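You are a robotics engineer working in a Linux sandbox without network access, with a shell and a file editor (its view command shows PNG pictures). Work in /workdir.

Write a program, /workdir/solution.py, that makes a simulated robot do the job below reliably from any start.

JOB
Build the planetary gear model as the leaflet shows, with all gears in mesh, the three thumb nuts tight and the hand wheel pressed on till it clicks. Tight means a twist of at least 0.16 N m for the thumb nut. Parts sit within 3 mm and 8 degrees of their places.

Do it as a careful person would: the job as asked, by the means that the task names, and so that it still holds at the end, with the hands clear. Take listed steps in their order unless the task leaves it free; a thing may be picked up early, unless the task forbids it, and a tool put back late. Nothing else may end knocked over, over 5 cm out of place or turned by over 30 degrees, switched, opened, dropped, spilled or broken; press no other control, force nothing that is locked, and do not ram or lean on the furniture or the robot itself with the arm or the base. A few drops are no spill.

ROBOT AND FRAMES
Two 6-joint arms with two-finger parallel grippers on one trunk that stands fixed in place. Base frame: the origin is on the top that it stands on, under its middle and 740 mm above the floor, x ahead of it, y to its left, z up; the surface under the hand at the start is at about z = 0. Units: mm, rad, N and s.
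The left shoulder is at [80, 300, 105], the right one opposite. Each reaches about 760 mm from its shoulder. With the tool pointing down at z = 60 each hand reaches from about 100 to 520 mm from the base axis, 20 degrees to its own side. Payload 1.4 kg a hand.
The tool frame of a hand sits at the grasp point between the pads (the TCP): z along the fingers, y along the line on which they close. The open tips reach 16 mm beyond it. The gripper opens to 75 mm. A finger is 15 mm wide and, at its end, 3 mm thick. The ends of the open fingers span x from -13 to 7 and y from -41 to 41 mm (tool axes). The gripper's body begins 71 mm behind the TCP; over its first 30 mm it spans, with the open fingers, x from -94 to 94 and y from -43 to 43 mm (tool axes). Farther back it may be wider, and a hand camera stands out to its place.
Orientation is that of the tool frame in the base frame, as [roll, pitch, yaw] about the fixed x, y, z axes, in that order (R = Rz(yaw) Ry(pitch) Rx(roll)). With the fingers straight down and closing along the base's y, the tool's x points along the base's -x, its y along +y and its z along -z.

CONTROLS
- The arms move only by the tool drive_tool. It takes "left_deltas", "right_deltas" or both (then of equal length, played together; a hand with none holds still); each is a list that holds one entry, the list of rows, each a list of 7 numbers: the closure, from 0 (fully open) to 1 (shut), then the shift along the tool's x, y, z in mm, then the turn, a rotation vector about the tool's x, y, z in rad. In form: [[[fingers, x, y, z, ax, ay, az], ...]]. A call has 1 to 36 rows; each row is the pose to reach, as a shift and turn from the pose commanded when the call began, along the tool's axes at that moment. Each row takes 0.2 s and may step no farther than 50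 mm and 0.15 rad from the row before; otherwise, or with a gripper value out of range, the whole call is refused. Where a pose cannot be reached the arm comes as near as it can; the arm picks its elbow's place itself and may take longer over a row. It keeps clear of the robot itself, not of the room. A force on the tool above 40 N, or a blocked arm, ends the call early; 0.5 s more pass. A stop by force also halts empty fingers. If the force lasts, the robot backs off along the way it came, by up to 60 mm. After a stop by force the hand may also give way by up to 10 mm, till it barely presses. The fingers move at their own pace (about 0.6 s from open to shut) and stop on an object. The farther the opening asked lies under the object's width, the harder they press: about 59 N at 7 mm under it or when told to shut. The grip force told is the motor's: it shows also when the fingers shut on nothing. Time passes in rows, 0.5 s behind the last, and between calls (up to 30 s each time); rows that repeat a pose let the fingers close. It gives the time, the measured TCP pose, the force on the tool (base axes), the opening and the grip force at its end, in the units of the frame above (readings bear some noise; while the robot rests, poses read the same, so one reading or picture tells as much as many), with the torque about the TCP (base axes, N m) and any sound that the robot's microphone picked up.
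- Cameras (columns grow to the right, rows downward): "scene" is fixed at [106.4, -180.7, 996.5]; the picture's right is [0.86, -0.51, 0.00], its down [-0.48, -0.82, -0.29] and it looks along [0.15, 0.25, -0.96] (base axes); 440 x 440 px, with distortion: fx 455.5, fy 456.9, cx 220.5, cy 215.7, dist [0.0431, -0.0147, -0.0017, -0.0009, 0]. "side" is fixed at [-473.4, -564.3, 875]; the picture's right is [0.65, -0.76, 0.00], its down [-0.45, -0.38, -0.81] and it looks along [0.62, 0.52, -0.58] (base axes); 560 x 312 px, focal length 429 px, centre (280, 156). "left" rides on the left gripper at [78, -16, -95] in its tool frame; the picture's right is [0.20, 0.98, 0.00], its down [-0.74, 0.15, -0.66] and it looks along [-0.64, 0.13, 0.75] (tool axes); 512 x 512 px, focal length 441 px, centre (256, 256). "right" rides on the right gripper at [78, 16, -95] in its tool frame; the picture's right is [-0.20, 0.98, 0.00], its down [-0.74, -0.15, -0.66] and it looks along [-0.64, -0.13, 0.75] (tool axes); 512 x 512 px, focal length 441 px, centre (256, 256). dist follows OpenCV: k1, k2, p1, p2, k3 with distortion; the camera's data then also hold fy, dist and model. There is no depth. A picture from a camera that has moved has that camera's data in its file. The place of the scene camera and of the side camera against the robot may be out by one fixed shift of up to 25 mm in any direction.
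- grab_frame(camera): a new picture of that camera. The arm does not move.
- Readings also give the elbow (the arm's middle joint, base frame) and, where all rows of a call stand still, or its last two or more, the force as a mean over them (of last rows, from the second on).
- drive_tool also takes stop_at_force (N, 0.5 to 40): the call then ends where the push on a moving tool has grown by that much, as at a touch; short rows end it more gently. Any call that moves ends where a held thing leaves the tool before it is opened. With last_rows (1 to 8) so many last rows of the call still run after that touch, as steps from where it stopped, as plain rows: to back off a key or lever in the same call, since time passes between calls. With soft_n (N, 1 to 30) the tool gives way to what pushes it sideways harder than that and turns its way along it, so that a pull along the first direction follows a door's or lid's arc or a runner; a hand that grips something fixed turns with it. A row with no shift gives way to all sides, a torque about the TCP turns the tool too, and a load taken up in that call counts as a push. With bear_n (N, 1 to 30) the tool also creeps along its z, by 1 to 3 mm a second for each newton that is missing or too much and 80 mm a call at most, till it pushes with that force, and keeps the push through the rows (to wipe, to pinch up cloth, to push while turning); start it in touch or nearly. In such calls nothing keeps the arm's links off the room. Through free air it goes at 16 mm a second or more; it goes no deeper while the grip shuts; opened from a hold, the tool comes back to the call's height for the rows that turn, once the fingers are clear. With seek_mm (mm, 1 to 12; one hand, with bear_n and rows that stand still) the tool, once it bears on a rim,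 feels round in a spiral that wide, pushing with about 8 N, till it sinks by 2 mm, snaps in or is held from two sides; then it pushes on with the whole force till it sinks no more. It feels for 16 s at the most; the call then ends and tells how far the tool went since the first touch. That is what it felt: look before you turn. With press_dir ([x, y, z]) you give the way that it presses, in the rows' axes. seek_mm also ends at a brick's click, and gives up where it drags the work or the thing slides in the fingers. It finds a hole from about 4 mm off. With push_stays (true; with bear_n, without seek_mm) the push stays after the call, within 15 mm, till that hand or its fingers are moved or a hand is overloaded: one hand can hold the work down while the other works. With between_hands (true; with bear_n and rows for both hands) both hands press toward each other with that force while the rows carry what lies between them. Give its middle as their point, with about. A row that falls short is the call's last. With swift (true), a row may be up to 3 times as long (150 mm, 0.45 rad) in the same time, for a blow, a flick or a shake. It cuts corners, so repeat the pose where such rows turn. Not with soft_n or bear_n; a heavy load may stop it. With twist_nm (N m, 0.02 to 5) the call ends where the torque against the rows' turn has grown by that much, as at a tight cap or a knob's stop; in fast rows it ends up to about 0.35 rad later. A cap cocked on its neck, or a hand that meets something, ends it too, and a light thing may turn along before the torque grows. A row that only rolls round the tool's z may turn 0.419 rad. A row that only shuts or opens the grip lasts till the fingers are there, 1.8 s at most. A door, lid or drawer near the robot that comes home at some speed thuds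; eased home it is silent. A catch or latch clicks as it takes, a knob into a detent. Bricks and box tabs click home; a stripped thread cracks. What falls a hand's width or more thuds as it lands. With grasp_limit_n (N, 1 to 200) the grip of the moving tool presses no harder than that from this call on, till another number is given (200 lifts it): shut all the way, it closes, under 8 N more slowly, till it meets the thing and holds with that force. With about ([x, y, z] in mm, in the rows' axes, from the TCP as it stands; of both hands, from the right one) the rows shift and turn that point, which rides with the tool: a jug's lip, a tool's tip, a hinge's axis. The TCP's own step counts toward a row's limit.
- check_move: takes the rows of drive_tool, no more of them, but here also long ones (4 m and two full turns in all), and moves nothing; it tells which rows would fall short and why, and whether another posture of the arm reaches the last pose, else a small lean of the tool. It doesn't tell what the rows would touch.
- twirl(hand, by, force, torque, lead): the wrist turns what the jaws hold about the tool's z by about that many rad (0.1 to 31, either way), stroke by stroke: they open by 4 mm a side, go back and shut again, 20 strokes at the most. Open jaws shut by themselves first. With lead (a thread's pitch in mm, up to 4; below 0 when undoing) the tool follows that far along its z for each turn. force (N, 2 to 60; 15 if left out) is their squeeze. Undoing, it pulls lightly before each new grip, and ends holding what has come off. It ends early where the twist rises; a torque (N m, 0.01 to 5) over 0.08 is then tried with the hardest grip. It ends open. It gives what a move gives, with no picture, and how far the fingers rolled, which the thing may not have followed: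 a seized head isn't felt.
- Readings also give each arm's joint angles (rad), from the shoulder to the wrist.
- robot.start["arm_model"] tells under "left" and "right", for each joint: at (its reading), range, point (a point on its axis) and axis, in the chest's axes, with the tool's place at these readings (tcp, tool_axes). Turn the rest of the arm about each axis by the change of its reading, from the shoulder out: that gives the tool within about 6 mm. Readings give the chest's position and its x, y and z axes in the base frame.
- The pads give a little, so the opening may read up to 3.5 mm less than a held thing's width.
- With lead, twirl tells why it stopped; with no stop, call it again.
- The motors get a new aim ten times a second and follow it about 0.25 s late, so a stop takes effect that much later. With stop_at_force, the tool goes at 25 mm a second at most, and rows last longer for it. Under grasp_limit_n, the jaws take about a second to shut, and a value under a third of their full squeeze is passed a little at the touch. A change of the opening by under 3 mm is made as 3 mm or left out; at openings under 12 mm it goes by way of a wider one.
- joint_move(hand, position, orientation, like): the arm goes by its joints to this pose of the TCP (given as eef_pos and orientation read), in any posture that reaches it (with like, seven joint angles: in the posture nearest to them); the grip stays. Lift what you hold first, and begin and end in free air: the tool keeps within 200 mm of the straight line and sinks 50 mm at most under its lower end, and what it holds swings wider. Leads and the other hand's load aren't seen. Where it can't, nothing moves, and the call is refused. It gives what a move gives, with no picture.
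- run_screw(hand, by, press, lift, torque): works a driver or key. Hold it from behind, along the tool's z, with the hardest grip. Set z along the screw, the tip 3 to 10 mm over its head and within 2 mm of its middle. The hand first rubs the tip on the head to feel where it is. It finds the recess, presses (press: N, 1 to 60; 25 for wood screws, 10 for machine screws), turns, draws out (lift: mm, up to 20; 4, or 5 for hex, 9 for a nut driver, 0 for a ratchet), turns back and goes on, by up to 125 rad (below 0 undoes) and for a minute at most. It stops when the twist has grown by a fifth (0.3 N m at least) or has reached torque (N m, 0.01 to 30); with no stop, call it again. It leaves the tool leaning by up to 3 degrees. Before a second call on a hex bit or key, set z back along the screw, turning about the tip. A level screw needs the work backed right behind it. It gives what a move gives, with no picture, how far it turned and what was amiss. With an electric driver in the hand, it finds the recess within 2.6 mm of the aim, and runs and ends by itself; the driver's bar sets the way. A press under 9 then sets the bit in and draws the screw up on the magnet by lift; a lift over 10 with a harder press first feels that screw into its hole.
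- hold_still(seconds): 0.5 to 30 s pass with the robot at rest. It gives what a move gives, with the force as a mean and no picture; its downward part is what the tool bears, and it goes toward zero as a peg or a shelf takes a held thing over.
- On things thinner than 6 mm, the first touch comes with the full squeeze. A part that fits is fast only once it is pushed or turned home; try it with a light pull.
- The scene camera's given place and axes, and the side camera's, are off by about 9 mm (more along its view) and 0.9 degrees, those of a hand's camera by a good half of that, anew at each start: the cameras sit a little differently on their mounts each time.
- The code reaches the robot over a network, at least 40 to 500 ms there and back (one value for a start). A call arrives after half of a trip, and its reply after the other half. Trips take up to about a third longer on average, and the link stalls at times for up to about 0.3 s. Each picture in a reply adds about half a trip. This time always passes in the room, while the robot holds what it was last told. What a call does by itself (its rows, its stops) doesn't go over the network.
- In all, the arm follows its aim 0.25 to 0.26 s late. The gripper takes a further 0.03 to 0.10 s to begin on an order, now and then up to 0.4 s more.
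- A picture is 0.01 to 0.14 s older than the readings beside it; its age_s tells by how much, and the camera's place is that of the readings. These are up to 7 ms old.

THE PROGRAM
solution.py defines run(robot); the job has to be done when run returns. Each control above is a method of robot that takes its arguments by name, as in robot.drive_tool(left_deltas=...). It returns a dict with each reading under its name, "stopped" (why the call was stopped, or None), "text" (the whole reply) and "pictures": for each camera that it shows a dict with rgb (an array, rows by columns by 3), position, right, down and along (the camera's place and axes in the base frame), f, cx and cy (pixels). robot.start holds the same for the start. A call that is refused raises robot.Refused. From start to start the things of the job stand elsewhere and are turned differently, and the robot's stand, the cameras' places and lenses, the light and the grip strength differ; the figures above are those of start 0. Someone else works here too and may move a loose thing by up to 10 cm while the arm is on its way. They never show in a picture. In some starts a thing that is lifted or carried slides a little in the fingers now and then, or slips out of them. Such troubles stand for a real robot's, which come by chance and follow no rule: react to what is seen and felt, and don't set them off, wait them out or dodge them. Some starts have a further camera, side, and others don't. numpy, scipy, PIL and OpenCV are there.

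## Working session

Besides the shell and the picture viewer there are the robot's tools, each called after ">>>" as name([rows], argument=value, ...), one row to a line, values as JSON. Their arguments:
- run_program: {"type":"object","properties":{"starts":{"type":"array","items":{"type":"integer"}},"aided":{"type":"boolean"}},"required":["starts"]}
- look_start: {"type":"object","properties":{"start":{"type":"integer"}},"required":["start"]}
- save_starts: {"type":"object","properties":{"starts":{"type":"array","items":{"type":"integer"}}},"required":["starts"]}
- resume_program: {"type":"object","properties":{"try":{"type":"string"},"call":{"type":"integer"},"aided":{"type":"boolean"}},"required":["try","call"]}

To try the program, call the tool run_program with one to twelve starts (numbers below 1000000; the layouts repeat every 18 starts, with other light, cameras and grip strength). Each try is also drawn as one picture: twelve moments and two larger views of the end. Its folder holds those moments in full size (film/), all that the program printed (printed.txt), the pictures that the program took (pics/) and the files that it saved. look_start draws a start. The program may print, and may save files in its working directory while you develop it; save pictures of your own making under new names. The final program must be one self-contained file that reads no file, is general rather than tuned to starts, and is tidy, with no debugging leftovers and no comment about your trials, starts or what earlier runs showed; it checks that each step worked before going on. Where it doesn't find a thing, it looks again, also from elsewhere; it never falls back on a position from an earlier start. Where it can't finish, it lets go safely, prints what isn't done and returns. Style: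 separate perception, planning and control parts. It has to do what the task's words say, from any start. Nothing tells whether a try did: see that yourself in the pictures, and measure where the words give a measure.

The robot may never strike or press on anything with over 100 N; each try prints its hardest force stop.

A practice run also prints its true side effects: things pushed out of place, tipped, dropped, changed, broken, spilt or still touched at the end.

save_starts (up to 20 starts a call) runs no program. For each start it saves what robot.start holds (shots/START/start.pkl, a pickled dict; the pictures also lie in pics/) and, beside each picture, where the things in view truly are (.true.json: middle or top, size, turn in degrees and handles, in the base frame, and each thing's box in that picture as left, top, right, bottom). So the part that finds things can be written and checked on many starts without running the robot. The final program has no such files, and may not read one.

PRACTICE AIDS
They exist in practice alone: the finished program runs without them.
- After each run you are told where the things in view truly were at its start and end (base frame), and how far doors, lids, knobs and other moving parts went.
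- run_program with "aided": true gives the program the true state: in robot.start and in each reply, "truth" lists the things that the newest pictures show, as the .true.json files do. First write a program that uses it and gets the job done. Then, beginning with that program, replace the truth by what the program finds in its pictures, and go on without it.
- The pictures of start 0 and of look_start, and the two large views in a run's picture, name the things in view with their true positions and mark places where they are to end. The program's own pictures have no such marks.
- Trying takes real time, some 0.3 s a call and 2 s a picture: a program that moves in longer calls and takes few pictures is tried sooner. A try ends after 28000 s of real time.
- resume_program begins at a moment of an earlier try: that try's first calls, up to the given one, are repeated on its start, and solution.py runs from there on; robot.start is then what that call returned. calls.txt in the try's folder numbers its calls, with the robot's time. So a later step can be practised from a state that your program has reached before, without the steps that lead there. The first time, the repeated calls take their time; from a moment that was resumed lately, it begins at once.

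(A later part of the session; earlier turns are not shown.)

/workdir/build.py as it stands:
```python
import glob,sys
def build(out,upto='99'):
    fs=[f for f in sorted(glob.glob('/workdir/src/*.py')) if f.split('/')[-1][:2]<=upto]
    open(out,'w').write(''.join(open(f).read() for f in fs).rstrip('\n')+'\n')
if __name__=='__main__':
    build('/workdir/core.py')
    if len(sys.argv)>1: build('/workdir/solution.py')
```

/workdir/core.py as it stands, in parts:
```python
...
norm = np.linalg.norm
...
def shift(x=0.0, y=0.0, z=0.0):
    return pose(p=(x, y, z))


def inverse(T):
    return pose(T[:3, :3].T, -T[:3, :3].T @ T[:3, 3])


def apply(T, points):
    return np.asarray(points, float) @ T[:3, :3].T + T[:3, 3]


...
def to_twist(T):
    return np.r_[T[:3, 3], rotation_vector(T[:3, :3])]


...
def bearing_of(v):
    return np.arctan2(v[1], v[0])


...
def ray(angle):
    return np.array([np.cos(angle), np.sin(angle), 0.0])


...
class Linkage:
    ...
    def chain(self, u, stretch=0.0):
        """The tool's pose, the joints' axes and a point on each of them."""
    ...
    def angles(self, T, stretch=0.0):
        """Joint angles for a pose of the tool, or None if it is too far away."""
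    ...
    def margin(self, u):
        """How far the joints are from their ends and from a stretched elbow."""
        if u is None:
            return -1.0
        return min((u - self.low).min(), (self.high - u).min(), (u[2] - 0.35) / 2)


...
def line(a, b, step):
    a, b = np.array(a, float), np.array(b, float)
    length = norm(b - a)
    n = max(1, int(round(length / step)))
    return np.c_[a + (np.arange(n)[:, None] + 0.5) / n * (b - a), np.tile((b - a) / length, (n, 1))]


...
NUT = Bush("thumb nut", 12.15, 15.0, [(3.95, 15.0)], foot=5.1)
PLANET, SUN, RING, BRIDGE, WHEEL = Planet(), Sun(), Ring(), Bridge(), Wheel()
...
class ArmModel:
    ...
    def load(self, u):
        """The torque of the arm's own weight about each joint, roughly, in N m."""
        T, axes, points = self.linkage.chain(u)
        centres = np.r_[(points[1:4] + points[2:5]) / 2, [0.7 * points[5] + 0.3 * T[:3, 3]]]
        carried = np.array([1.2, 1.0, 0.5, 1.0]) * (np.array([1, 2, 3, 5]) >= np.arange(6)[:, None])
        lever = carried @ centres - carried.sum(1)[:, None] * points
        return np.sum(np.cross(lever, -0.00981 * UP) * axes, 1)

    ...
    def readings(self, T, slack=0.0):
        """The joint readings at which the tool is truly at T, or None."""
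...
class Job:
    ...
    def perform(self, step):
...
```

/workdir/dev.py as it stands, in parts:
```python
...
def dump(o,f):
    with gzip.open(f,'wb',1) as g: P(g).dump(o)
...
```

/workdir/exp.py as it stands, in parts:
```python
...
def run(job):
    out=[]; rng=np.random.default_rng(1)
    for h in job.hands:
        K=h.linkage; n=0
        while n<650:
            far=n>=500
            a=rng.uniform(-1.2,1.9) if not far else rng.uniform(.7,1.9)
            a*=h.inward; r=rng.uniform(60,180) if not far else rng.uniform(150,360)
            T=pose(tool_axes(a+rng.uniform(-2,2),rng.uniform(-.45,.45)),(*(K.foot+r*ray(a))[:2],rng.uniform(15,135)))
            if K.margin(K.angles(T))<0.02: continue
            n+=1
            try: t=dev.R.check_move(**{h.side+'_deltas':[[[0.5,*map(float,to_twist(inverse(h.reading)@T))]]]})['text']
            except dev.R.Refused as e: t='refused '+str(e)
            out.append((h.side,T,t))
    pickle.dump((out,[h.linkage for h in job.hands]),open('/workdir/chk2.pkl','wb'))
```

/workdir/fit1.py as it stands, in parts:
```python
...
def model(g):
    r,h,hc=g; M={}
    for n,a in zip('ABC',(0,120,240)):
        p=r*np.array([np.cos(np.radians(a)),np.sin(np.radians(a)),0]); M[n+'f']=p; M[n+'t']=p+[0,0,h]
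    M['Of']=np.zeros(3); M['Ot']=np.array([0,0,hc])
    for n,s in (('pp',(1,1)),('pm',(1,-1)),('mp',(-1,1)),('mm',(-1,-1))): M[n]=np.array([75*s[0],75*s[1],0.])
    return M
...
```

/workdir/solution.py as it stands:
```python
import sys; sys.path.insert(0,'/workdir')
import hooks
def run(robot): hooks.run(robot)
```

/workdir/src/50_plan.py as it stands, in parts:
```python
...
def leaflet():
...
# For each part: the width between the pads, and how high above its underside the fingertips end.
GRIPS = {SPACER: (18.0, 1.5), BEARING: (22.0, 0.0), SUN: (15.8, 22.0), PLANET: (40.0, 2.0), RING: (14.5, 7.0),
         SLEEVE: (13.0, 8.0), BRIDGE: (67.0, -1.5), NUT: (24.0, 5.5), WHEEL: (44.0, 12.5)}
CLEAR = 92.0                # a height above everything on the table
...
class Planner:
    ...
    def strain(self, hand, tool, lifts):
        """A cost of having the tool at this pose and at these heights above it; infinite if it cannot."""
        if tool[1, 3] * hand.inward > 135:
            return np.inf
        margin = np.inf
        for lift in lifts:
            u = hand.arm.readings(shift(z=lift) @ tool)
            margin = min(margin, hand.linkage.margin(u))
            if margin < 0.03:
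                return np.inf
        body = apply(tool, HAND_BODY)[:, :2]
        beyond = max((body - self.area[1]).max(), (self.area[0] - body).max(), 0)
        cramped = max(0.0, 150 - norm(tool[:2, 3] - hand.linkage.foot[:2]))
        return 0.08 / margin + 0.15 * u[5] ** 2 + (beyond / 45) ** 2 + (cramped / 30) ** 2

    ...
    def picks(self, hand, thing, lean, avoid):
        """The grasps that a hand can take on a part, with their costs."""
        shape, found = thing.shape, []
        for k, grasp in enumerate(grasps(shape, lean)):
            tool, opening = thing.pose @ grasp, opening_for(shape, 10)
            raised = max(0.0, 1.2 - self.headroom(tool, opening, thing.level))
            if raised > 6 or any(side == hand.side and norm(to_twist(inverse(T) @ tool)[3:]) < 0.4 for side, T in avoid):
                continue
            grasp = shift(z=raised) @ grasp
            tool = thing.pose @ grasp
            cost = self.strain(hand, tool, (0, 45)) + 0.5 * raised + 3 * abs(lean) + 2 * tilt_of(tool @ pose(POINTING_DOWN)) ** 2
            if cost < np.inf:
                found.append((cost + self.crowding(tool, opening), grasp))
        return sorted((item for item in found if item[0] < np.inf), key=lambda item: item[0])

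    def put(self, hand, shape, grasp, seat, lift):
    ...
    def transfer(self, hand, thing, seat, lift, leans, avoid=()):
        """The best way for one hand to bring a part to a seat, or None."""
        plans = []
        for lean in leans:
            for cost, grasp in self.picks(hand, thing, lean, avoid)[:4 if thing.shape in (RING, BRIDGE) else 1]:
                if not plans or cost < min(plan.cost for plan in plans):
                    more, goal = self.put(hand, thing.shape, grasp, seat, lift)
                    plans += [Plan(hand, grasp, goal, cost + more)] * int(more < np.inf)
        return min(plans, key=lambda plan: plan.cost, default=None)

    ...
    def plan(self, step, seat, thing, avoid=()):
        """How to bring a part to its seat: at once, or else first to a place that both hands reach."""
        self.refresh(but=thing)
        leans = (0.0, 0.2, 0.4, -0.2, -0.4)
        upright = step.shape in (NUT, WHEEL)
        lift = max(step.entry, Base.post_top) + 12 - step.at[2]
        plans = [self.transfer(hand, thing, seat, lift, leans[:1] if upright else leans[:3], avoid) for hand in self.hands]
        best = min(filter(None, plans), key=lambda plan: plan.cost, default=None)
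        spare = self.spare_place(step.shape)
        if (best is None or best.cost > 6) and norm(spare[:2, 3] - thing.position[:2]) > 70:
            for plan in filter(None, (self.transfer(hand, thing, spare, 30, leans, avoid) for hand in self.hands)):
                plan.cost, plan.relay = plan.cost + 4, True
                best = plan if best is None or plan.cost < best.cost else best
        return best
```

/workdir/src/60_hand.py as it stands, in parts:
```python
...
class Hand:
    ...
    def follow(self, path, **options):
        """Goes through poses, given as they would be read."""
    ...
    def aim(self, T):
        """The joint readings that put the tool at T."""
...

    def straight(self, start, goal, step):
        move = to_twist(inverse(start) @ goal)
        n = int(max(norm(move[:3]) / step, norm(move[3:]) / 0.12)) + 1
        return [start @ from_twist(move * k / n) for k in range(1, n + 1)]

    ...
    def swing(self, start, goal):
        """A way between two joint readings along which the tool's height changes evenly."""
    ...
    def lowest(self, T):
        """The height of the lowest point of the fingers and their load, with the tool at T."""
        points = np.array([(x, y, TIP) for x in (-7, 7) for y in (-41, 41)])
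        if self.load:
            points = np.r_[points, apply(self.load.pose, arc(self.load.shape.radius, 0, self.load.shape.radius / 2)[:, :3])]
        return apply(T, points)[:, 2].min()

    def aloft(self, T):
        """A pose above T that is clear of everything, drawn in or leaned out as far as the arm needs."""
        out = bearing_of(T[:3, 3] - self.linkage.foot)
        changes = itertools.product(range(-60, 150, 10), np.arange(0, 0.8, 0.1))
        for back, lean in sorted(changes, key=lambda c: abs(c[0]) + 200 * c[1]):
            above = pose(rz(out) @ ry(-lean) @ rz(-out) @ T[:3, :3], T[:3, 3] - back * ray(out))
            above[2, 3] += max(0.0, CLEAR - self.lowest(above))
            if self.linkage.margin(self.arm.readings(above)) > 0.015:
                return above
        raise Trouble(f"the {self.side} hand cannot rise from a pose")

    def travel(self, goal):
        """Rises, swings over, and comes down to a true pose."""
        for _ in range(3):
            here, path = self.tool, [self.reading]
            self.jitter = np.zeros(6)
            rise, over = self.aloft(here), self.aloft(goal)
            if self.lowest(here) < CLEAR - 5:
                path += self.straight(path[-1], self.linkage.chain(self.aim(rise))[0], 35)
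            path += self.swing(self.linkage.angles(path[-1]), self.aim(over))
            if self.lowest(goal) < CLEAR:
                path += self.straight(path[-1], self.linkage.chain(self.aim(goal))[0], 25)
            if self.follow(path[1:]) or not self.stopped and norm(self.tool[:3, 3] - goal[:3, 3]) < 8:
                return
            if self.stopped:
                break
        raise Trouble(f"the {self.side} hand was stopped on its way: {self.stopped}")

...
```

```bash
cd /workdir; cat > c1.py <<'E'
from dev import *
import collections,re
from scipy.optimize import minimize
o,Ks=pickle.load(open('chk2.pkl','rb')); K=dict(zip(('left','right'),Ks))
print(collections.Counter((s,re.sub(r'[-\d.]+','',t)[:150]) for s,T,t in o).most_common(8))
D=[]
for s,T,t in o:
    ok=t.startswith('every'); last='no clear posture' in t
    if not ok and not last: continue
    u=K[s].angles(T); P=K[s].chain(u)[2]
    D.append((T,P[0],P[1],P[2],1 if s=='left' else -1,ok))
T=np.array([d[0] for d in D]); F,S,E=(np.array([d[k] for d in D]) for k in(1,2,3)); sg=np.array([d[4] for d in D]); ok=np.array([d[5] for d in D])
print(len(D),ok.mean())
def gap(x):
    pts=np.array([x[0:3],x[3:6],x[3:6]*[1,-1,1],x[6:9]])
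    P=pts[None]*np.c_[np.ones(len(sg)),sg,np.ones(len(sg))][:,None]
    W=np.einsum('nij,nkj->nki',T[:,:3,:3],P)+T[:,None,:3,3]
    d=W-F[:,None]; d[...,2]=np.maximum(d[...,2]-x[9],0)
    g=norm(d,axis=2)-x[10:14][[0,1,1,2]]
    m=norm(W[...,:2],axis=2)-x[10:14][[0,1,1,2]]-x[13]
    return np.minimum(g,m).min(1),g.min(1),m.min(1)
def loss(x): return np.logaddexp(0,-gap(x)[0]*(2*ok-1)/2).mean()
best=None
for k in range(5):
    x0=np.array([85,-16,-95,-44,50,-100,-44,0,-60,20,65,70,80,0.])+np.random.default_rng(k).normal(size=14)*12*(k>0)
    r=minimize(loss,x0,method='Powell'); g=gap(r.x)[0]
    print(round(r.fun,3),r.x.round(0),'miss',((g>0)&~ok).sum(),((g<0)&ok).sum(),'worst',g[~ok].max().round(1),g[ok].min().round(1))
E
python3 c1.py
```

```text
[(('right', 'every row is in reach'), 366), (('left', 'every row is in reach'), 266), (('left', "left hand would fall short: row  (row : the arm would meet the robot's body; short by  mm and  rad; no clear posture reaches the last pose from here)"), 154), (('right', "right hand would fall short: row  (row : the arm would meet the robot's body; short by  mm and  rad; no clear posture reaches the last pose from here)"), 127), (('left', "left hand would fall short: row  (row : the arm would meet the robot's body; short by  mm and  rad; no clear posture reaches the last pose from here; "), 115), (('right', "right hand would fall short: row  (row : the arm would meet the robot's body; short by  mm and  rad; no clear posture reaches the last pose from here;"), 87), (('left', 'left hand would fall short: row  (row : the arm would meet the other arm; short by  mm and  rad; no clear posture reaches the last pose from here; it '), 54), (('right', 'right hand would fall short: row  (row : joint  at its end ( is at the shoulder); short by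  mm and  rad; another posture of the arm reaches the last p'), 34)]
1199 0.5271059216013344
1.908 [ 231.  -10.  -78.  -19.    0.  -58. -298.  -75. -150.  -37.   98.  142.   77.  -32.] miss 98 103 worst 175.5 -47.2
1.933 [ 229.   -6.  -81.  -14.   -4.  -63. -242.  -23.  105.  -24.   93.  133.   69.  -27.] miss 107 102 worst 178.6 -50.1
2.117 [230.  -7. -81.  24.  12. -30. -32.   0. -52. -50. 101. 103. 146. -37.] miss 102 100 worst 200.7 -56.7
1.911 [ 230.   -5.  -76.  -13.   -0.  -56. -226.  -11.  171.  -39.   94.  138.   75.  -28.] miss 100 101 worst 177.1 -44.9
2.115 [ 229.   -7.  -76.  -15.   -0.  -48.  -37.   15. -137.  -49.   99.  141.  126.  -33.] miss 104 97 worst 205.0 -44.5
```

```bash
cd /workdir; sed -i "s/last='no clear posture' in t/last='no clear posture' in t and \"robot's body\" in t/" c1.py; cat >> c1.py <<'E'
im=np.full((900,1200,3),255,np.uint8)
for s,Tt,t in o:
    m=1 if s=='left' else -1
    col=(0,160,0) if t.startswith('every') else (0,0,255) if "robot's body" in t else (255,0,0) if 'other arm' in t else (0,200,200)
    p=Tt[:3,3]*[1,m,1]; q=apply(Tt,[20,0,0])*[1,m,1]
    f=lambda p:(int(1000-p[1]*2.2),int(720-p[0]*2.2))
    cv2.circle(im,f(p),3,col,-1); cv2.line(im,f(p),f(p+(q-p)*.4),col,1)
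cv2.circle(im,f([60,300]),8,(0,0,0),-1); cv2.circle(im,f([0,0]),8,(0,0,0),-1)
cv2.imwrite('view/a.png',im)
E
python3 c1.py | tail -6
```

```text
1115 0.5668161434977579
0.366 [ 86. -24. -59.   4.  25.  -2. -37.   3. -95. -32.  78.  85. 150. -55.] miss 47 45 worst 37.4 -34.8
0.369 [  84.  -27.  -70.  -13.   10.  -25.  -37.    7. -125.  -25.   80.  109.  159.  -64.] miss 42 46 worst 35.0 -25.4
0.366 [  88.  -27.  -61.  -14.    6.  -22.  -33.    5. -109.  -32.   76.  113.  153.  -57.] miss 43 44 worst 35.5 -28.2
0.365 [  86.  -24.  -62.  -10.   13.  -19.  -35.    5. -104.  -30.   78.  105.  151.  -55.] miss 45 43 worst 35.6 -31.0
0.364 [  88.  -25.  -59.  -10.   15.  -17.  -34.    6. -109.  -31.   76.  104.  153.  -57.] miss 41 45 worst 35.4 -28.7
```

View /workdir/view/a.png

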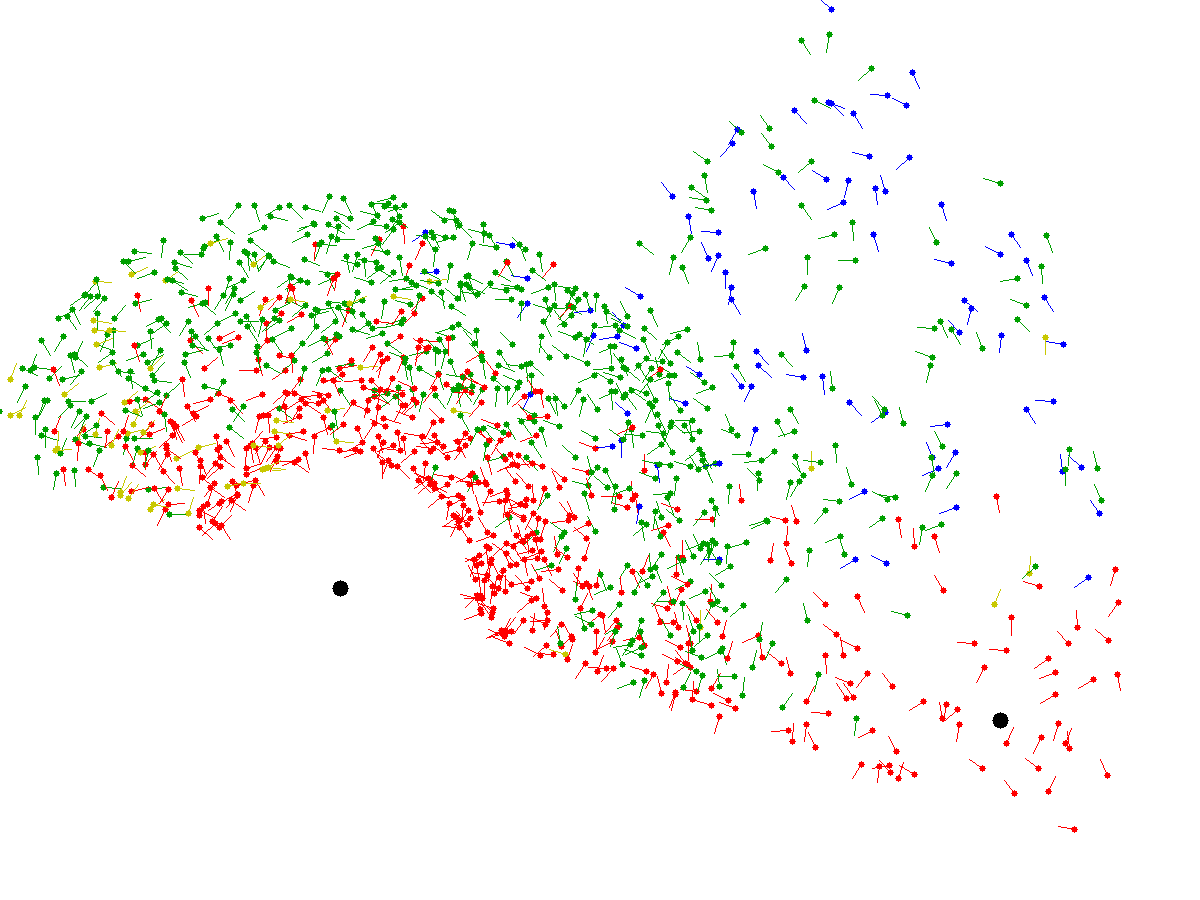

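```bash
cd /workdir; python3 - <<'E'
import pickle,collections,re,sys
sys.path.insert(0,'.')
import dev
o,Ks=pickle.load(open('chk2.pkl','rb'))
for k,v in collections.Counter(re.sub(r'[-\d.]+|left|right','',t)[40:175] for s,T,t in o).most_common(): print(v,k)
import numpy as np
K=dict(zip(('left','right'),Ks))
b=np.array([(np.linalg.norm(T[:2,3]-K[s].foot[:2]),np.linalg.norm(T[:2,3])) for s,T,t in o if "robot's body" in t and 'no clear' in t])
print(np.sort(b[b[:,0]>178][:,1])[-5:],np.sort(b[b[:,1]>230][:,0])[-5:])
s=open('src/60_hand.py').read()
s=s.replace('''    def straight(self''','''    def admits(self, T):
        """Whether the hand keeps clear of the robot's own body at a pose that it can reach."""
        if norm(T[:2, 3] - self.linkage.foot[:2]) > 200 and norm(T[:2, 3]) > 230:
            return True
        row = to_twist(inverse(self.reading) @ self.linkage.chain(self.arm.readings(T))[0])
        text = self.robot.check_move(**{self.side + "_deltas": [[[0.0, *map(float, row)]]]})["text"]
        return "robot's body" not in text or "no clear posture" not in text

    def straight(self''')
s=s.replace('''            if self.linkage.margin(self.arm.readings(above)) > 0.015:
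''','''            roomy = norm(above[:2, 3] - self.linkage.foot[:2]) > 140
            if roomy and self.linkage.margin(self.arm.readings(above)) > 0.015 and self.admits(above):
''')
s=s.replace("range(-60, 150, 10), np.arange(0, 0.8","range(-90, 150, 10), np.arange(0, 0.8")
a=s.index("            rise, over = self.aloft(here)"); b=s.index("            if self.follow(path[1:]) or")
s=s[:a]+'''            if self.lowest(here) < CLEAR - 5:
                path += self.straight(path[-1], self.linkage.chain(self.aim(self.aloft(here)))[0], 35)
            low = self.lowest(goal) < CLEAR
            path += self.swing(self.linkage.angles(path[-1]), self.aim(self.aloft(goal) if low else goal))
            if low:
                path += self.straight(path[-1], self.linkage.chain(self.aim(goal))[0], 20)
'''+s[b:]
open('src/60_hand.py','w').write(s)
s=open('src/50_plan.py').read()
s=s.replace('''        cramped = max(0.0, 150 - norm(tool[:2, 3] - hand.linkage.foot[:2]))
        return 0.08 / margin + 0.15 * u[5] ** 2 + (beyond / 45) ** 2 + (cramped / 30) ** 2''','''        cramped = max(0.0, 110 - norm(apply(tool, [(85, 0, -70), (-35, 0, -110)])[:, :2] - hand.linkage.foot[:2], axis=1).min())
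        return 0.08 / margin + 0.15 * u[5] ** 2 + (beyond / 45) ** 2 + (cramped / 30) ** 2''')
s=s.replace('''        return sorted((item for item in found if item[0] < np.inf), key=lambda item: item[0])
''','''        for cost, grasp in sorted(found, key=lambda item: item[0]):
            tool = thing.pose @ grasp
            nearer = shift(*4 * ray(bearing_of(hand.linkage.foot - tool[:3, 3]))) @ tool
            if cost < np.inf and hand.admits(nearer) and hand.admits(shift(z=45) @ tool):
                yield cost, grasp
''').replace('''        """The grasps that a hand can take on a part, with their costs."""''','''        """The grasps that a hand can take on a part, with their costs, the best first."""''')
s=s.replace("in self.picks(hand, thing, lean, avoid)[:4 if thing.shape in (RING, BRIDGE) else 1]:","in itertools.islice(self.picks(hand, thing, lean, avoid), 4 if thing.shape in (RING, BRIDGE) else 1):")
s=s.replace("leans[:1] if upright else leans[:3]","leans[:1] if upright else leans[:4]").replace("BEARING: (22.0, 0.0)","BEARING: (22.0, -1.5)")
open('src/50_plan.py','w').write(s)
E
python3 build.py; cat > exp.py <<'E'
from dev import *
def run(job):
    job.steps=leaflet()[len(job.scene.model.mounted):]
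    while job.steps[0].shape is not NUT:
        job.perform(job.steps[0]); job.steps.pop(0)
    dump(job,'state_%d.gz'%job.hands[0].robot.n)
E
grep -c check_move runs/018_start5/calls.txt; tail -2 runs/018_start5/calls.txt
```

```text
632 
281 arm would meet the robot's body; short by  mm and  rad; no clear posture reaches the last pose from here)
202 arm would meet the robot's body; short by  mm and  rad; no clear posture reaches the last pose from here; it does with the tool turned 
54 arm would meet the other arm; short by  mm and  rad; no clear posture reaches the last pose from here; it does with the tool turned by 
42 arm would meet the robot's body; short by  mm and  rad; another posture of the arm reaches the last pose)
37 t  at its end ( is at the shoulder); short by  mm and  rad; another posture of the arm reaches the last pose)
22 arm would meet the other arm; short by  mm and  rad; another posture of the arm reaches the last pose)
14 t  at its end ( is at the shoulder); short by  mm and  rad; no clear posture reaches the last pose from here)
8 t  at its end ( is at the shoulder); short by  mm and  rad; no clear posture reaches the last pose from here; it does with the tool tur
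8 arm would meet the other arm; short by  mm and  rad; no clear posture reaches the last pose from here)
[123.48 126.13 129.35 133.01 154.06] [161.48 165.42 166.42 166.63 176.  ]
1300
1551 485.5 s check_move
1552 485.6 s check_move
```

>>> resume_program(try="016_start5", call=252)

```text
start 5: the program ran to its end; ended at 490 s after 152 calls; force stops 6, the hardest at 54 N; side effects: none; picture: runs/019_start5/film.png
truly, at the start (base frame, mm): slate gear base middle [324.0, 37.0, 38.0], turned -90.0 degrees; gear spacer middle [280.0, -105.0, 10.0], turned -90.0 degrees; gear spacer middle [280.0, -165.0, 10.0], turned -90.0 degrees; gear spacer middle [280.0, -225.0, 10.0], turned -90.0 degrees; gear spacer middle [280.0, -285.0, 10.0], turned -90.0 degrees; planet bearing middle [338.0, -105.0, 18.0], turned -90.0 degrees; planet gear middle [292.0, 393.0, 12.0], turned -90.0 degrees; pillar sleeve middle [396.0, -105.0, 15.0], turned -90.0 degrees; planet bearing middle [338.0, -165.0, 18.0], turned -90.0 degrees; planet gear middle [292.0, 321.0, 12.0], turned -90.0 degrees; pillar sleeve middle [396.0, -165.0, 15.0], turned -90.0 degrees; planet bearing middle [338.0, -225.0, 18.0], turned -90.0 degrees; planet gear middle [292.0, 249.0, 12.0], turned -90.0 degrees; pillar sleeve middle [396.0, -225.0, 15.0], turned -90.0 degrees; sun gear middle [151.0, 302.0, 23.0], turned 6.0 degrees; ring gear middle [420.0, 343.0, 16.0], turned -90.0 degrees
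truly, at the end (base frame, mm): slate gear base middle [324.0, 37.0, 38.0], turned -90.0 degrees; planet bearing middle [306.0, 6.0, 37.0], turned -46.0 degrees; planet gear middle [292.0, 393.0, 12.0], turned -90.0 degrees; pillar sleeve middle [396.0, -105.0, 15.0], turned -90.0 degrees; planet bearing middle [306.0, 69.0, 36.0], turned -61.0 degrees; planet gear middle [305.0, 69.0, 39.0], turned -170.0 degrees; pillar sleeve middle [396.0, -165.0, 15.0], turned -90.0 degrees; planet bearing middle [360.0, 38.0, 36.0], turned -45.0 degrees; planet gear middle [360.0, 38.0, 39.0], turned -108.0 degrees; pillar sleeve middle [396.0, -225.0, 15.0], turned -90.0 degrees; sun gear middle [323.0, 38.0, 56.0], turned 37.0 degrees; ring gear middle [420.0, 343.0, 16.0], turned -90.0 degrees; gear bridge middle [425.0, 207.0, 23.0], turned -90.0 degrees; thumb nut middle [456.0, -105.0, 13.0], turned -90.0 degrees; thumb nut middle [490.0, -341.0, 8.0], turned -159.0 degrees; thumb nut middle [456.0, -225.0, 13.0], turned -90.0 degrees
[252] resumed /workdir/runs/016_start5/state_252.gz
Traceback (most recent call last):
  File "/workdir/hooks.py", line 35, in run
    with open('log.txt','w') as f, contextlib.redirect_stdout(f): exp.run(JOB)
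                                                                  ~~~~~~~^^^^^
  File "/workdir/exp.py", line 5, in run
    job.perform(job.steps[0]); job.steps.pop(0)
    ~~~~~~~~~~~^^^^^^^^^^^^^^
  File "/workdir/dev.py", line 42, in g
    r=f(*a,**k)
  File "/workdir/core.py", line 1754, in perform
    self.take(plan, thing)
    ~~~~~~~~~^^^^^^^^^^^^^
  File "/workdir/dev.py", line 42, in g
    r=f(*a,**k)
  File "/workdir/core.py", line 1671, in take
    raise Trouble(f"the {shape.name} is not where it was seen")
core.Trouble: the ring gear is not where it was seen
```

```bash
cd /workdir/runs/019_start5; grep -v "  move\|look" log.txt | cut -c1-150 | tail -100
```

```text
[252] ===== sun gear t=0
[304] take left sun gea(165,297,0.0 t0|0.09/1) cost 5.5  tilt 0.20
[312]   grip 25.8 F[ 0.1 -1.  -0.5] T[0.01 0.   0.01] w26.2 0.0
[315]   grip 5.8 F[ 0.4 -0.1  2.6] T[-0.03 -0.07  0.  ] w14.4 47.3
[319]  held 0.40 seen 0.61 (0.00 0.00 0.00 | 0.0 0.0 0.0) part in base (-2.91 0.79 62.82 | 0.8 -0.1 29.4)
[321]  held 0.43 seen 0.61 (1.41 0.59 -0.06 | 0.1 -0.2 -0.2) part in base (0.04 3.73 35.31 | 0.4 -0.4 30.0)
[326]   press 7 3.2s F[ 1.4  1.5 10. ] T[ 0.15 -0.07 -0.02] w14.4 (-0.87 -3.90 6.96 | -1.1 0.5 30.1)
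[327]   grip 22.4 F[-0.4  0.2  1.1] T[0.   0.05 0.04] w22.4 0.1
[329]  mounted sun gear 0.47 seen 0.88 (-0.37 -0.23 0.70 | -0.0 -0.7 1.1) yaw 1.1
[329]  mounted sun gear 0.45 seen 0.88 (-0.37 -0.08 0.09 | -0.1 -0.4 1.1) yaw 1.1
[329] ===== planet gear on post 1 t=375
[329] take left planet (304,241,6.1 t0|0.87/4) cost 1.9  tilt 0.20
[334]   grip 50.0 F[-0.2  0.8 -0.3] T[ 0.05  0.01 -0.06] w50.0 0.1
[337]   grip 30.0 F[-0.7  0.5  0.1] T[0.02 0.   0.02] w39.0 52.7
[340]  held 0.41 seen 0.93 (0.60 0.06 0.53 | 0.0 0.9 0.3) part in base (35.67 0.30 66.57 | -0.0 1.0 -15.5)
[340]  mounted sun gear 0.61 seen 0.60 (-0.39 -0.38 -0.17 | -0.1 -0.0 0.4) yaw 1.5
[342]  held 0.42 seen 0.80 (0.15 -0.04 0.76 | -0.5 0.9 0.1) part in base (36.00 2.36 29.06 | -0.5 -0.0 -16.1)
[342]  mounted sun gear 0.50 seen 0.98 (-0.36 -0.26 -0.11 | 0.4 0.1 -0.3) yaw 1.2
[346]   press 7 2.6s F[ 0.  -0.2  9.2] T[-0.07 -0.09 -0.03] w39.0 (36.26 0.51 13.61 | -0.1 -0.2 -16.3)
[347]   press 7 1.9s F[0.5 0.  9. ] T[-0.05 -0.05  0.02] w39.0 (37.03 0.09 7.14 | -0.2 -0.2 -16.2)
[348]   grip 47.0 F[0.4 0.4 0.8] T[-0.01 -0.01 -0.01] w46.9 0.1
[350]  mounted planet gear 0.73 seen 0.67 (-0.47 0.27 0.16 | 0.3 -1.0 -0.1) yaw 13.7
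[350]  mounted sun gear 0.61 seen 0.70 (-0.21 0.10 -0.24 | -0.3 -0.4 2.5) yaw 3.7
[350]  mounted planet gear 0.72 seen 0.68 (-0.56 0.28 0.11 | 0.1 -0.4 -0.0) yaw 13.7
[350] ===== planet gear on post 2 t=405
[350] take left planet (306,314,6.2 t0|0.75/3) cost 1.6  tilt 0.20
[355]   grip 50.0 F[-0.7  0.6 -0.6] T[ 0.01 -0.01  0.  ] w50.0 0.2
[358]   grip 30.0 F[-0.9  0.4 -0.3] T[-0.01  0.01  0.01] w39.0 53.1
[361]  held 0.57 seen 0.92 (0.40 0.08 1.05 | -0.3 0.3 -0.0) part in base (-19.57 30.75 67.53 | 0.2 0.4 -78.4)
[361]  mounted sun gear 0.30 seen 0.04 (-0.14 0.08 -0.02 | -0.0 -0.0 0.4) yaw 4.1
[361]  mounted planet gear 0.51 seen 0.07 (-0.06 0.22 -0.03 | -0.0 -0.0 1.9) yaw -14.4
[363]  held 0.58 seen 0.79 (0.54 0.10 1.12 | -0.1 -0.2 -0.3) part in base (-17.38 33.57 28.38 | 0.0 -0.5 -79.1)
[363]  mounted sun gear 0.45 seen 0.41 (-0.14 -0.76 0.08 | 0.1 -0.2 -3.7) yaw 0.1
[363]  mounted planet gear 0.72 seen 0.35 (-0.52 0.39 -0.16 | -0.1 -0.3 -0.0) yaw 13.7
[365]   press 7 2.7s F[ 0.3 -0.4  8.5] T[-0.1  -0.05 -0.02] w39.0 (-18.93 31.09 14.58 | -0.5 -0.6 -75.7)
[366]   press 7 2.0s F[-0.7  0.1  5.5] T[-0.09 -0.07 -0.02] w39.0 (-18.83 30.89 14.55 | -0.5 -0.6 -75.7)
[368]  held 0.62 seen 0.78 (0.28 0.09 1.19 | -0.2 0.1 0.1) part in base (-19.42 32.74 27.87 | 0.1 0.8 -74.6)
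[368]  mounted sun gear 0.54 seen 0.40 (-0.21 0.09 -0.31 | -0.2 -0.1 4.2) yaw 4.3
[368]  mounted planet gear 0.73 seen 0.39 (-0.40 0.27 -0.11 | -0.1 -0.3 -0.3) yaw 13.5
[371]   press 7 2.6s F[ 0.4  0.4 10.6] T[-0.16 -0.05  0.01] w39.0 (-17.69 31.60 13.53 | 0.2 -0.2 -79.4)
[372]   press 7 1.9s F[-0.1 -0.2  8.9] T[-0.12 -0.02 -0.01] w39.0 (-17.42 31.69 13.63 | 0.3 -0.2 -79.3)
[374]  held 0.60 seen 0.79 (0.41 0.08 1.13 | -0.2 -0.1 -0.1) part in base (-19.16 32.67 27.33 | 0.0 0.1 -79.6)
[374]  mounted sun gear 0.51 seen 0.44 (-0.17 0.12 -0.26 | -0.2 -0.0 -0.0) yaw 4.2
[374]  mounted planet gear 0.74 seen 0.33 (-0.38 0.38 -0.11 | -0.1 -0.2 0.1) yaw 13.6
[376]   press 7 2.6s F[0.5 0.4 1.8] T[ 0.02  0.02 -0.01] w39.0 (-17.12 30.94 13.22 | -0.1 -0.4 -79.3)
[377]   press 7 1.9s F[ 0.9 -0.5  7.8] T[-0.07 -0.04  0.02] w39.0 (-17.39 30.62 7.58 | -0.1 -0.3 -79.4)
[378]   grip 47.0 F[-0.2 -0.5  0.3] T[-0.03 -0.02  0.01] w46.9 0.1
[380]  mounted planet gear 0.68 seen 0.87 (-0.33 -0.21 0.21 | 0.3 -0.5 -0.3) yaw 10.5
[380]  mounted sun gear 0.51 seen 0.82 (-0.26 0.10 -0.10 | -0.0 -0.2 0.4) yaw 4.6
[380]  mounted planet gear 0.74 seen 0.53 (-0.39 0.34 -0.09 | -0.1 -0.2 -0.1) yaw 13.5
[380]  mounted planet gear 0.67 seen 0.87 (-0.33 -0.20 0.11 | 0.2 -0.3 -0.3) yaw 10.5
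[380] ===== planet gear on post 3 t=451
[380] take left planet (307,385,6.4 t0|1.24/5) cost 2.7  tilt 0.20
[383] !! drive_tool stopped in row 5 (left hand): the force on the tool passed its limit at 51 N (the readings are from after the stop); the commanded
[383]   MOVE FAILED [-9.3  3.5 22.3] F [-2.7 -3.3  9.5]
[385]   grip 50.0 F[-0.8 -0.4  2.5] T[ 0.09 -0.05 -0.01] w50.0 0.2
[386] !! drive_tool stopped in row 5 (left hand): the force on the tool passed its limit at 54 N (the readings are from after the stop); the commanded
[386]   MOVE FAILED [-12.1   3.6  23.7] F [-1.4 -2.   4.6]
[387] !! drive_tool stopped in row 4 (left hand): the force on the tool passed its limit at 47 N (the readings are from after the stop); the commanded
[387]   MOVE FAILED [-11.1   1.4  16.6] F [-2.6 -1.8  3.1]
[388] !! drive_tool stopped in row 4 (left hand): the force on the tool passed its limit at 44 N (the readings are from after the stop); the commanded
[388]   MOVE FAILED [-13.4   2.4  14.8] F [-1.1 -3.   4. ]
[389] !! drive_tool stopped in row 7 (left hand): the force on the tool passed its limit at 49 N (the readings are from after the stop); the commanded
[389]   MOVE FAILED [-20.7   4.4  33.9] F [-2.2 -2.4  6.6]
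[390] !! drive_tool stopped in row 2 (left hand): the force on the tool passed its limit at 48 N (the readings are from after the stop); the commanded
[390]   MOVE FAILED [-22.    5.2  33.8] F [-2.6 -1.9  3.6]
[391]   grip 30.0 F[-3.8 -1.5  5.4] T[ 0.32 -0.52  0.08] w29.8 0.5
[395]  held 0.13 seen 0.91 (3.89 -0.52 -2.18 | -1.8 13.8 -4.7) part in base (-20.26 -28.74 67.20 | -0.1 -0.4 -109.6)
[395]  mounted sun gear 0.59 seen 0.94 (-0.31 0.08 0.02 | -0.2 0.1 -0.5) yaw 4.1
[395]  mounted planet gear 0.72 seen 0.83 (-0.41 0.31 0.02 | -0.1 -0.2 -0.2) yaw 13.3
[395]  mounted planet gear 0.61 seen 0.08 (-0.15 -0.07 -0.01 | 0.0 -0.0 0.3) yaw 10.8
[397]  held 0.15 seen 0.78 (11.59 -0.51 6.86 | -0.3 2.0 -6.7) part in base (-20.07 -29.43 27.49 | 0.1 0.7 -109.5)
[397]  mounted sun gear 0.58 seen 0.94 (-0.33 0.23 -0.00 | -0.1 0.5 -0.1) yaw 4.0
[397]  mounted planet gear 0.72 seen 0.83 (-0.45 0.53 0.01 | -0.0 -0.2 0.0) yaw 13.3
[397]  mounted planet gear 0.68 seen 0.35 (-0.32 -0.14 -0.06 | 0.0 -0.0 0.1) yaw 10.6
[399]   press 7 2.5s F[ 1.1 -2.   8.3] T[-0.03 -0.17 -0.05] w29.6 (-15.37 -33.43 8.11 | 0.1 -0.7 -109.1)
[400]   grip 37.6 F[-1.9  0.2  5.1] T[ 0.   -0.1   0.01] w37.6 0.1
[402]  mounted planet gear 0.11 seen 0.82 (-0.09 0.26 -0.01 | -0.2 -0.0 1.8) yaw 12.8
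[402]  mounted sun gear 0.59 seen 0.91 (-0.03 0.14 0.04 | -0.2 -0.1 2.6) yaw 6.6
[402]  mounted planet gear 0.73 seen 0.84 (-0.34 0.42 0.01 | -0.1 -0.2 -2.1) yaw 11.2
[402]  mounted planet gear 0.64 seen 0.06 (0.02 -0.03 0.01 | -0.0 -0.0 -1.0) yaw 9.5
[402]  mounted planet gear 0.12 seen 0.81 (-0.47 0.28 -0.05 | -0.0 -0.0 2.7) yaw 13.7
[402] ===== ring gear t=486
[402] take left ring ge(435,333,5.6 t0|1.41/7) cost 1.8  tilt 0.20
```

```bash
cd /workdir; ls; wc -l src/*.py; cat build.py; cat solution.py; cat exp.py; cat hooks.py; cat dev.py
```

```text
__pycache__
base0.py
build.py
c1.py
chk.pkl
chk2.pkl
conv.py
core.py
crop.py
d1.py
det.pkl
dev.py
devlib.py
dv.py
err0.py
exp.py
fing.pkl
fing0.py
fing1.py
fit1.py
geo0.py
geo1.py
hooks.py
kin0.py
m1.py
m2.py
mont.py
mot.pkl
o.txt
obs.pkl
old
ov.py
ovc.py
p1.pkl
pics
resume.txt
runs
shots
solution.py
src
start0
sv.py
t1.py
t2.py
t3.py
t4.py
t5.py
t6.py
t7.py
t8.py
t9.py
truth.py
view
vis0.py
   12 src/00_head.py
  156 src/10_geometry.py
  236 src/20_shapes.py
  356 src/30_vision.py
  221 src/40_map.py
  191 src/45_scene.py
  206 src/50_plan.py
  186 src/60_hand.py
   71 src/70_survey.py
  132 src/80_job.py
 1767 total
import glob,sys
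def build(out,upto='99'):
    fs=[f for f in sorted(glob.glob('/workdir/src/*.py')) if f.split('/')[-1][:2]<=upto]
    open(out,'w').write(''.join(open(f).read() for f in fs).rstrip('\n')+'\n')
if __name__=='__main__':
    build('/workdir/core.py')
    if len(sys.argv)>1: build('/workdir/solution.py')
import sys; sys.path.insert(0,'/workdir')
import hooks
def run(robot): hooks.run(robot)
from dev import *
def run(job):
    job.steps=leaflet()[len(job.scene.model.mounted):]
    while job.steps[0].shape is not NUT:
        job.perform(job.steps[0]); job.steps.pop(0)
    dump(job,'state_%d.gz'%job.hands[0].robot.n)
import dev
from dev import *
QUIET=False
def vlog(*a):
    if not QUIET: log(*a)
def a_look(v,scout,hand,parts=None):
    it=[(t.shape,f.pose,(0,255,0)) for t,f in v.fits.items()]
    if not hand.load: overlay(v,it,'look')
    if JOB.planner: vlog('look',hand.side,'jit',tw(from_twist(v.jitter)),' '.join('%s:%.2f'%(t.shape.name[:4],f.score) for t,f in v.fits.items()))
wrapm(Scout,'look',after=a_look)
def a_held(f,scene,v,load):
    overlay(v,[(t.shape,g.pose,(0,255,0)) for t,g in v.fits.items()]+[(load.shape,f.pose,(255,0,255))],'held')
    vlog(' held %.2f seen %.2f'%(f.score,f.seen),tw(inverse(load.expected)@load.pose),'part in base',tw(inverse(scene.base.pose)@v.tool@load.pose))
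wrapm(Scene,'fit_held',after=a_held)
def a_mounted(r,scene,v,shape,seat,*a,**k):
    vlog(' mounted',shape.name,'%.2f seen %.2f'%(r[1].score,r[1].seen),tw(inverse(seat)@r[0]),'yaw %.1f'%np.degrees(wrap(yaw_of(r[0]),shape.period or 7)))
    overlay(v,[(t.shape,g.pose,(0,255,0)) for t,g in v.fits.items()]+[(shape,r[1].pose,(255,0,255))],'on_'+shape.name[:3])
wrapm(Scene,'fit_mounted',after=a_mounted)
def b_perform(job,step):
    job.scene.map.fold(); dump(job,'state_%d.gz'%dev.R.n); log('=====',step.name,'t=%.0f'%dev.R.t)
wrapm(Job,'perform',before=b_perform)
wrapm(Scout,'survey',after=lambda r,s:log('base',tw(s.scene.base.pose),*[where(t) for t in sorted(s.scene.parts,key=lambda t:t.shape.name)]))
def b_take(job,plan,thing): log('take',plan.hand.side,where(thing),'cost %.1f'%plan.cost,'relay' if plan.relay else '','tilt %.2f'%tilt_of(thing.pose@plan.grasp@pose(POINTING_DOWN)))
wrapm(Job,'take',before=b_take)
def a_move(r,h,*g,**k): vlog('  move' if r else '  MOVE FAILED',(h.tool[:3,3]-g[-1][:3,3]).round(1),'F',h.force,*(['part',(inverse(JOB.scene.base.pose)@h.tool@h.load.pose)[:3,3].round(1)] if h.load else []))
wrapm(Hand,'move',after=a_move)
wrapm(Hand,'press',after=lambda r,h,f,t,*a,**k:vlog('  press %d %.1fs'%(f,t),state(h),*([tw(inverse(JOB.scene.base.pose)@h.tool@h.load.pose)] if h.load else [])))
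wrapm(Hand,'grip',after=lambda r,h,o:log('  grip %.1f'%o,state(h),h.reply[h.side+'_gripper_force']))
def run(robot):
    global JOB
    JOB=begin(robot)
    import exp
    import contextlib
    try:
        with open('log.txt','w') as f, contextlib.redirect_stdout(f): exp.run(JOB)
    except Exception: traceback.print_exc(file=sys.stdout)
"""dev wrapper: logging, overlays, checkpoints"""
import sys,os,pickle,time,glob,gzip,traceback
sys.path.insert(0,'/workdir')
import core
from core import *
np.set_printoptions(precision=2,suppress=True,linewidth=220)
SH={s.name:s for s in LOOKS}
class Rec:
    def __init__(s,robot,n=0): s.robot,s.n,s.start,s.Refused,s.t=robot,n,robot.start,robot.Refused,0; s.truth=None; s.verbose=False
    def __getattr__(s,name):
        f=getattr(s.robot,name)
        def g(**k):
            s.n+=1; r=f(**k); s.t=r.get('time',s.t); s.truth=r.get('truth') or s.truth
            if r.get('stopped') or any('out of reach' in x for x in r): log('!!',name,r.get('stopped'),[x for x in r if 'out of reach' in x])
            snd=[l for l in r['text'].split('\n') if 'sound' in l.lower() or 'heard' in l.lower()]
            if snd: log('SOUND',snd)
            return r
        return g
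R=None
def log(*a): print('[%d]'%(R.n if R else 0),*a,flush=True)
class P(pickle.Pickler):
    def persistent_id(s,o):
        if isinstance(o,Rec): return 'robot'
        if isinstance(o,Shape) and o.name in SH: return o.name
class U(pickle.Unpickler):
    def persistent_load(s,i): return R if i=='robot' else SH[i]
def dump(o,f):
    with gzip.open(f,'wb',1) as g: P(g).dump(o)
def undump(f):
    with gzip.open(f,'rb') as g: return U(g).load()
def overlay(view,items,tag):
    pic=view.picture; s=2
    im=cv2.resize((255*(pic.rgb[:,:,::-1]/255.)**.7).astype(np.uint8),None,fx=s,fy=s,interpolation=cv2.INTER_CUBIC)
    for k,(shape,T,col) in enumerate(items):
        E=pic.visible(shape,T,[(a,b) for j,(a,b,_) in enumerate(items) if j!=k])[0]
        for p in pic.project(apply(T,E[:,:3])): cv2.circle(im,tuple((((p+.5)*s-.5)*16).astype(int)),12,col,-1,cv2.LINE_AA,4)
    os.makedirs('ov',exist_ok=True); cv2.imwrite('ov/%04d_%s.jpg'%(R.n,tag),im[::-1,::-1])
def wrapm(cls,name,before=None,after=None):
    f=getattr(cls,name)
    def g(*a,**k):
        if before: before(*a,**k)
        r=f(*a,**k)
        if after: after(r,*a,**k)
        return r
    setattr(cls,name,g)
def tw(T): x=to_twist(T); return '(%.2f %.2f %.2f | %.1f %.1f %.1f)'%(*x[:3],*np.degrees(x[3:]))
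def where(t): return '%s(%.0f,%.0f,%.1f t%.0f|%.2f/%d)'%(t.shape.name[:7],*t.position,np.degrees(tilt_of(t.pose)),trust(t),len(t.scores))
def state(h): return 'F%s T%s w%.1f'%(h.force,h.torque,h.opening)
def begin(robot):
    global R
    R=Rec(robot); job=None
    if 'arm_model' not in robot.start or robot.start['time']>0:
        f=open('/workdir/resume.txt').read().strip(); R.n=int(f.split('_')[-1].split('.')[0]); job=undump(f)
        log('resumed',f)
    return job or Job(R)
```

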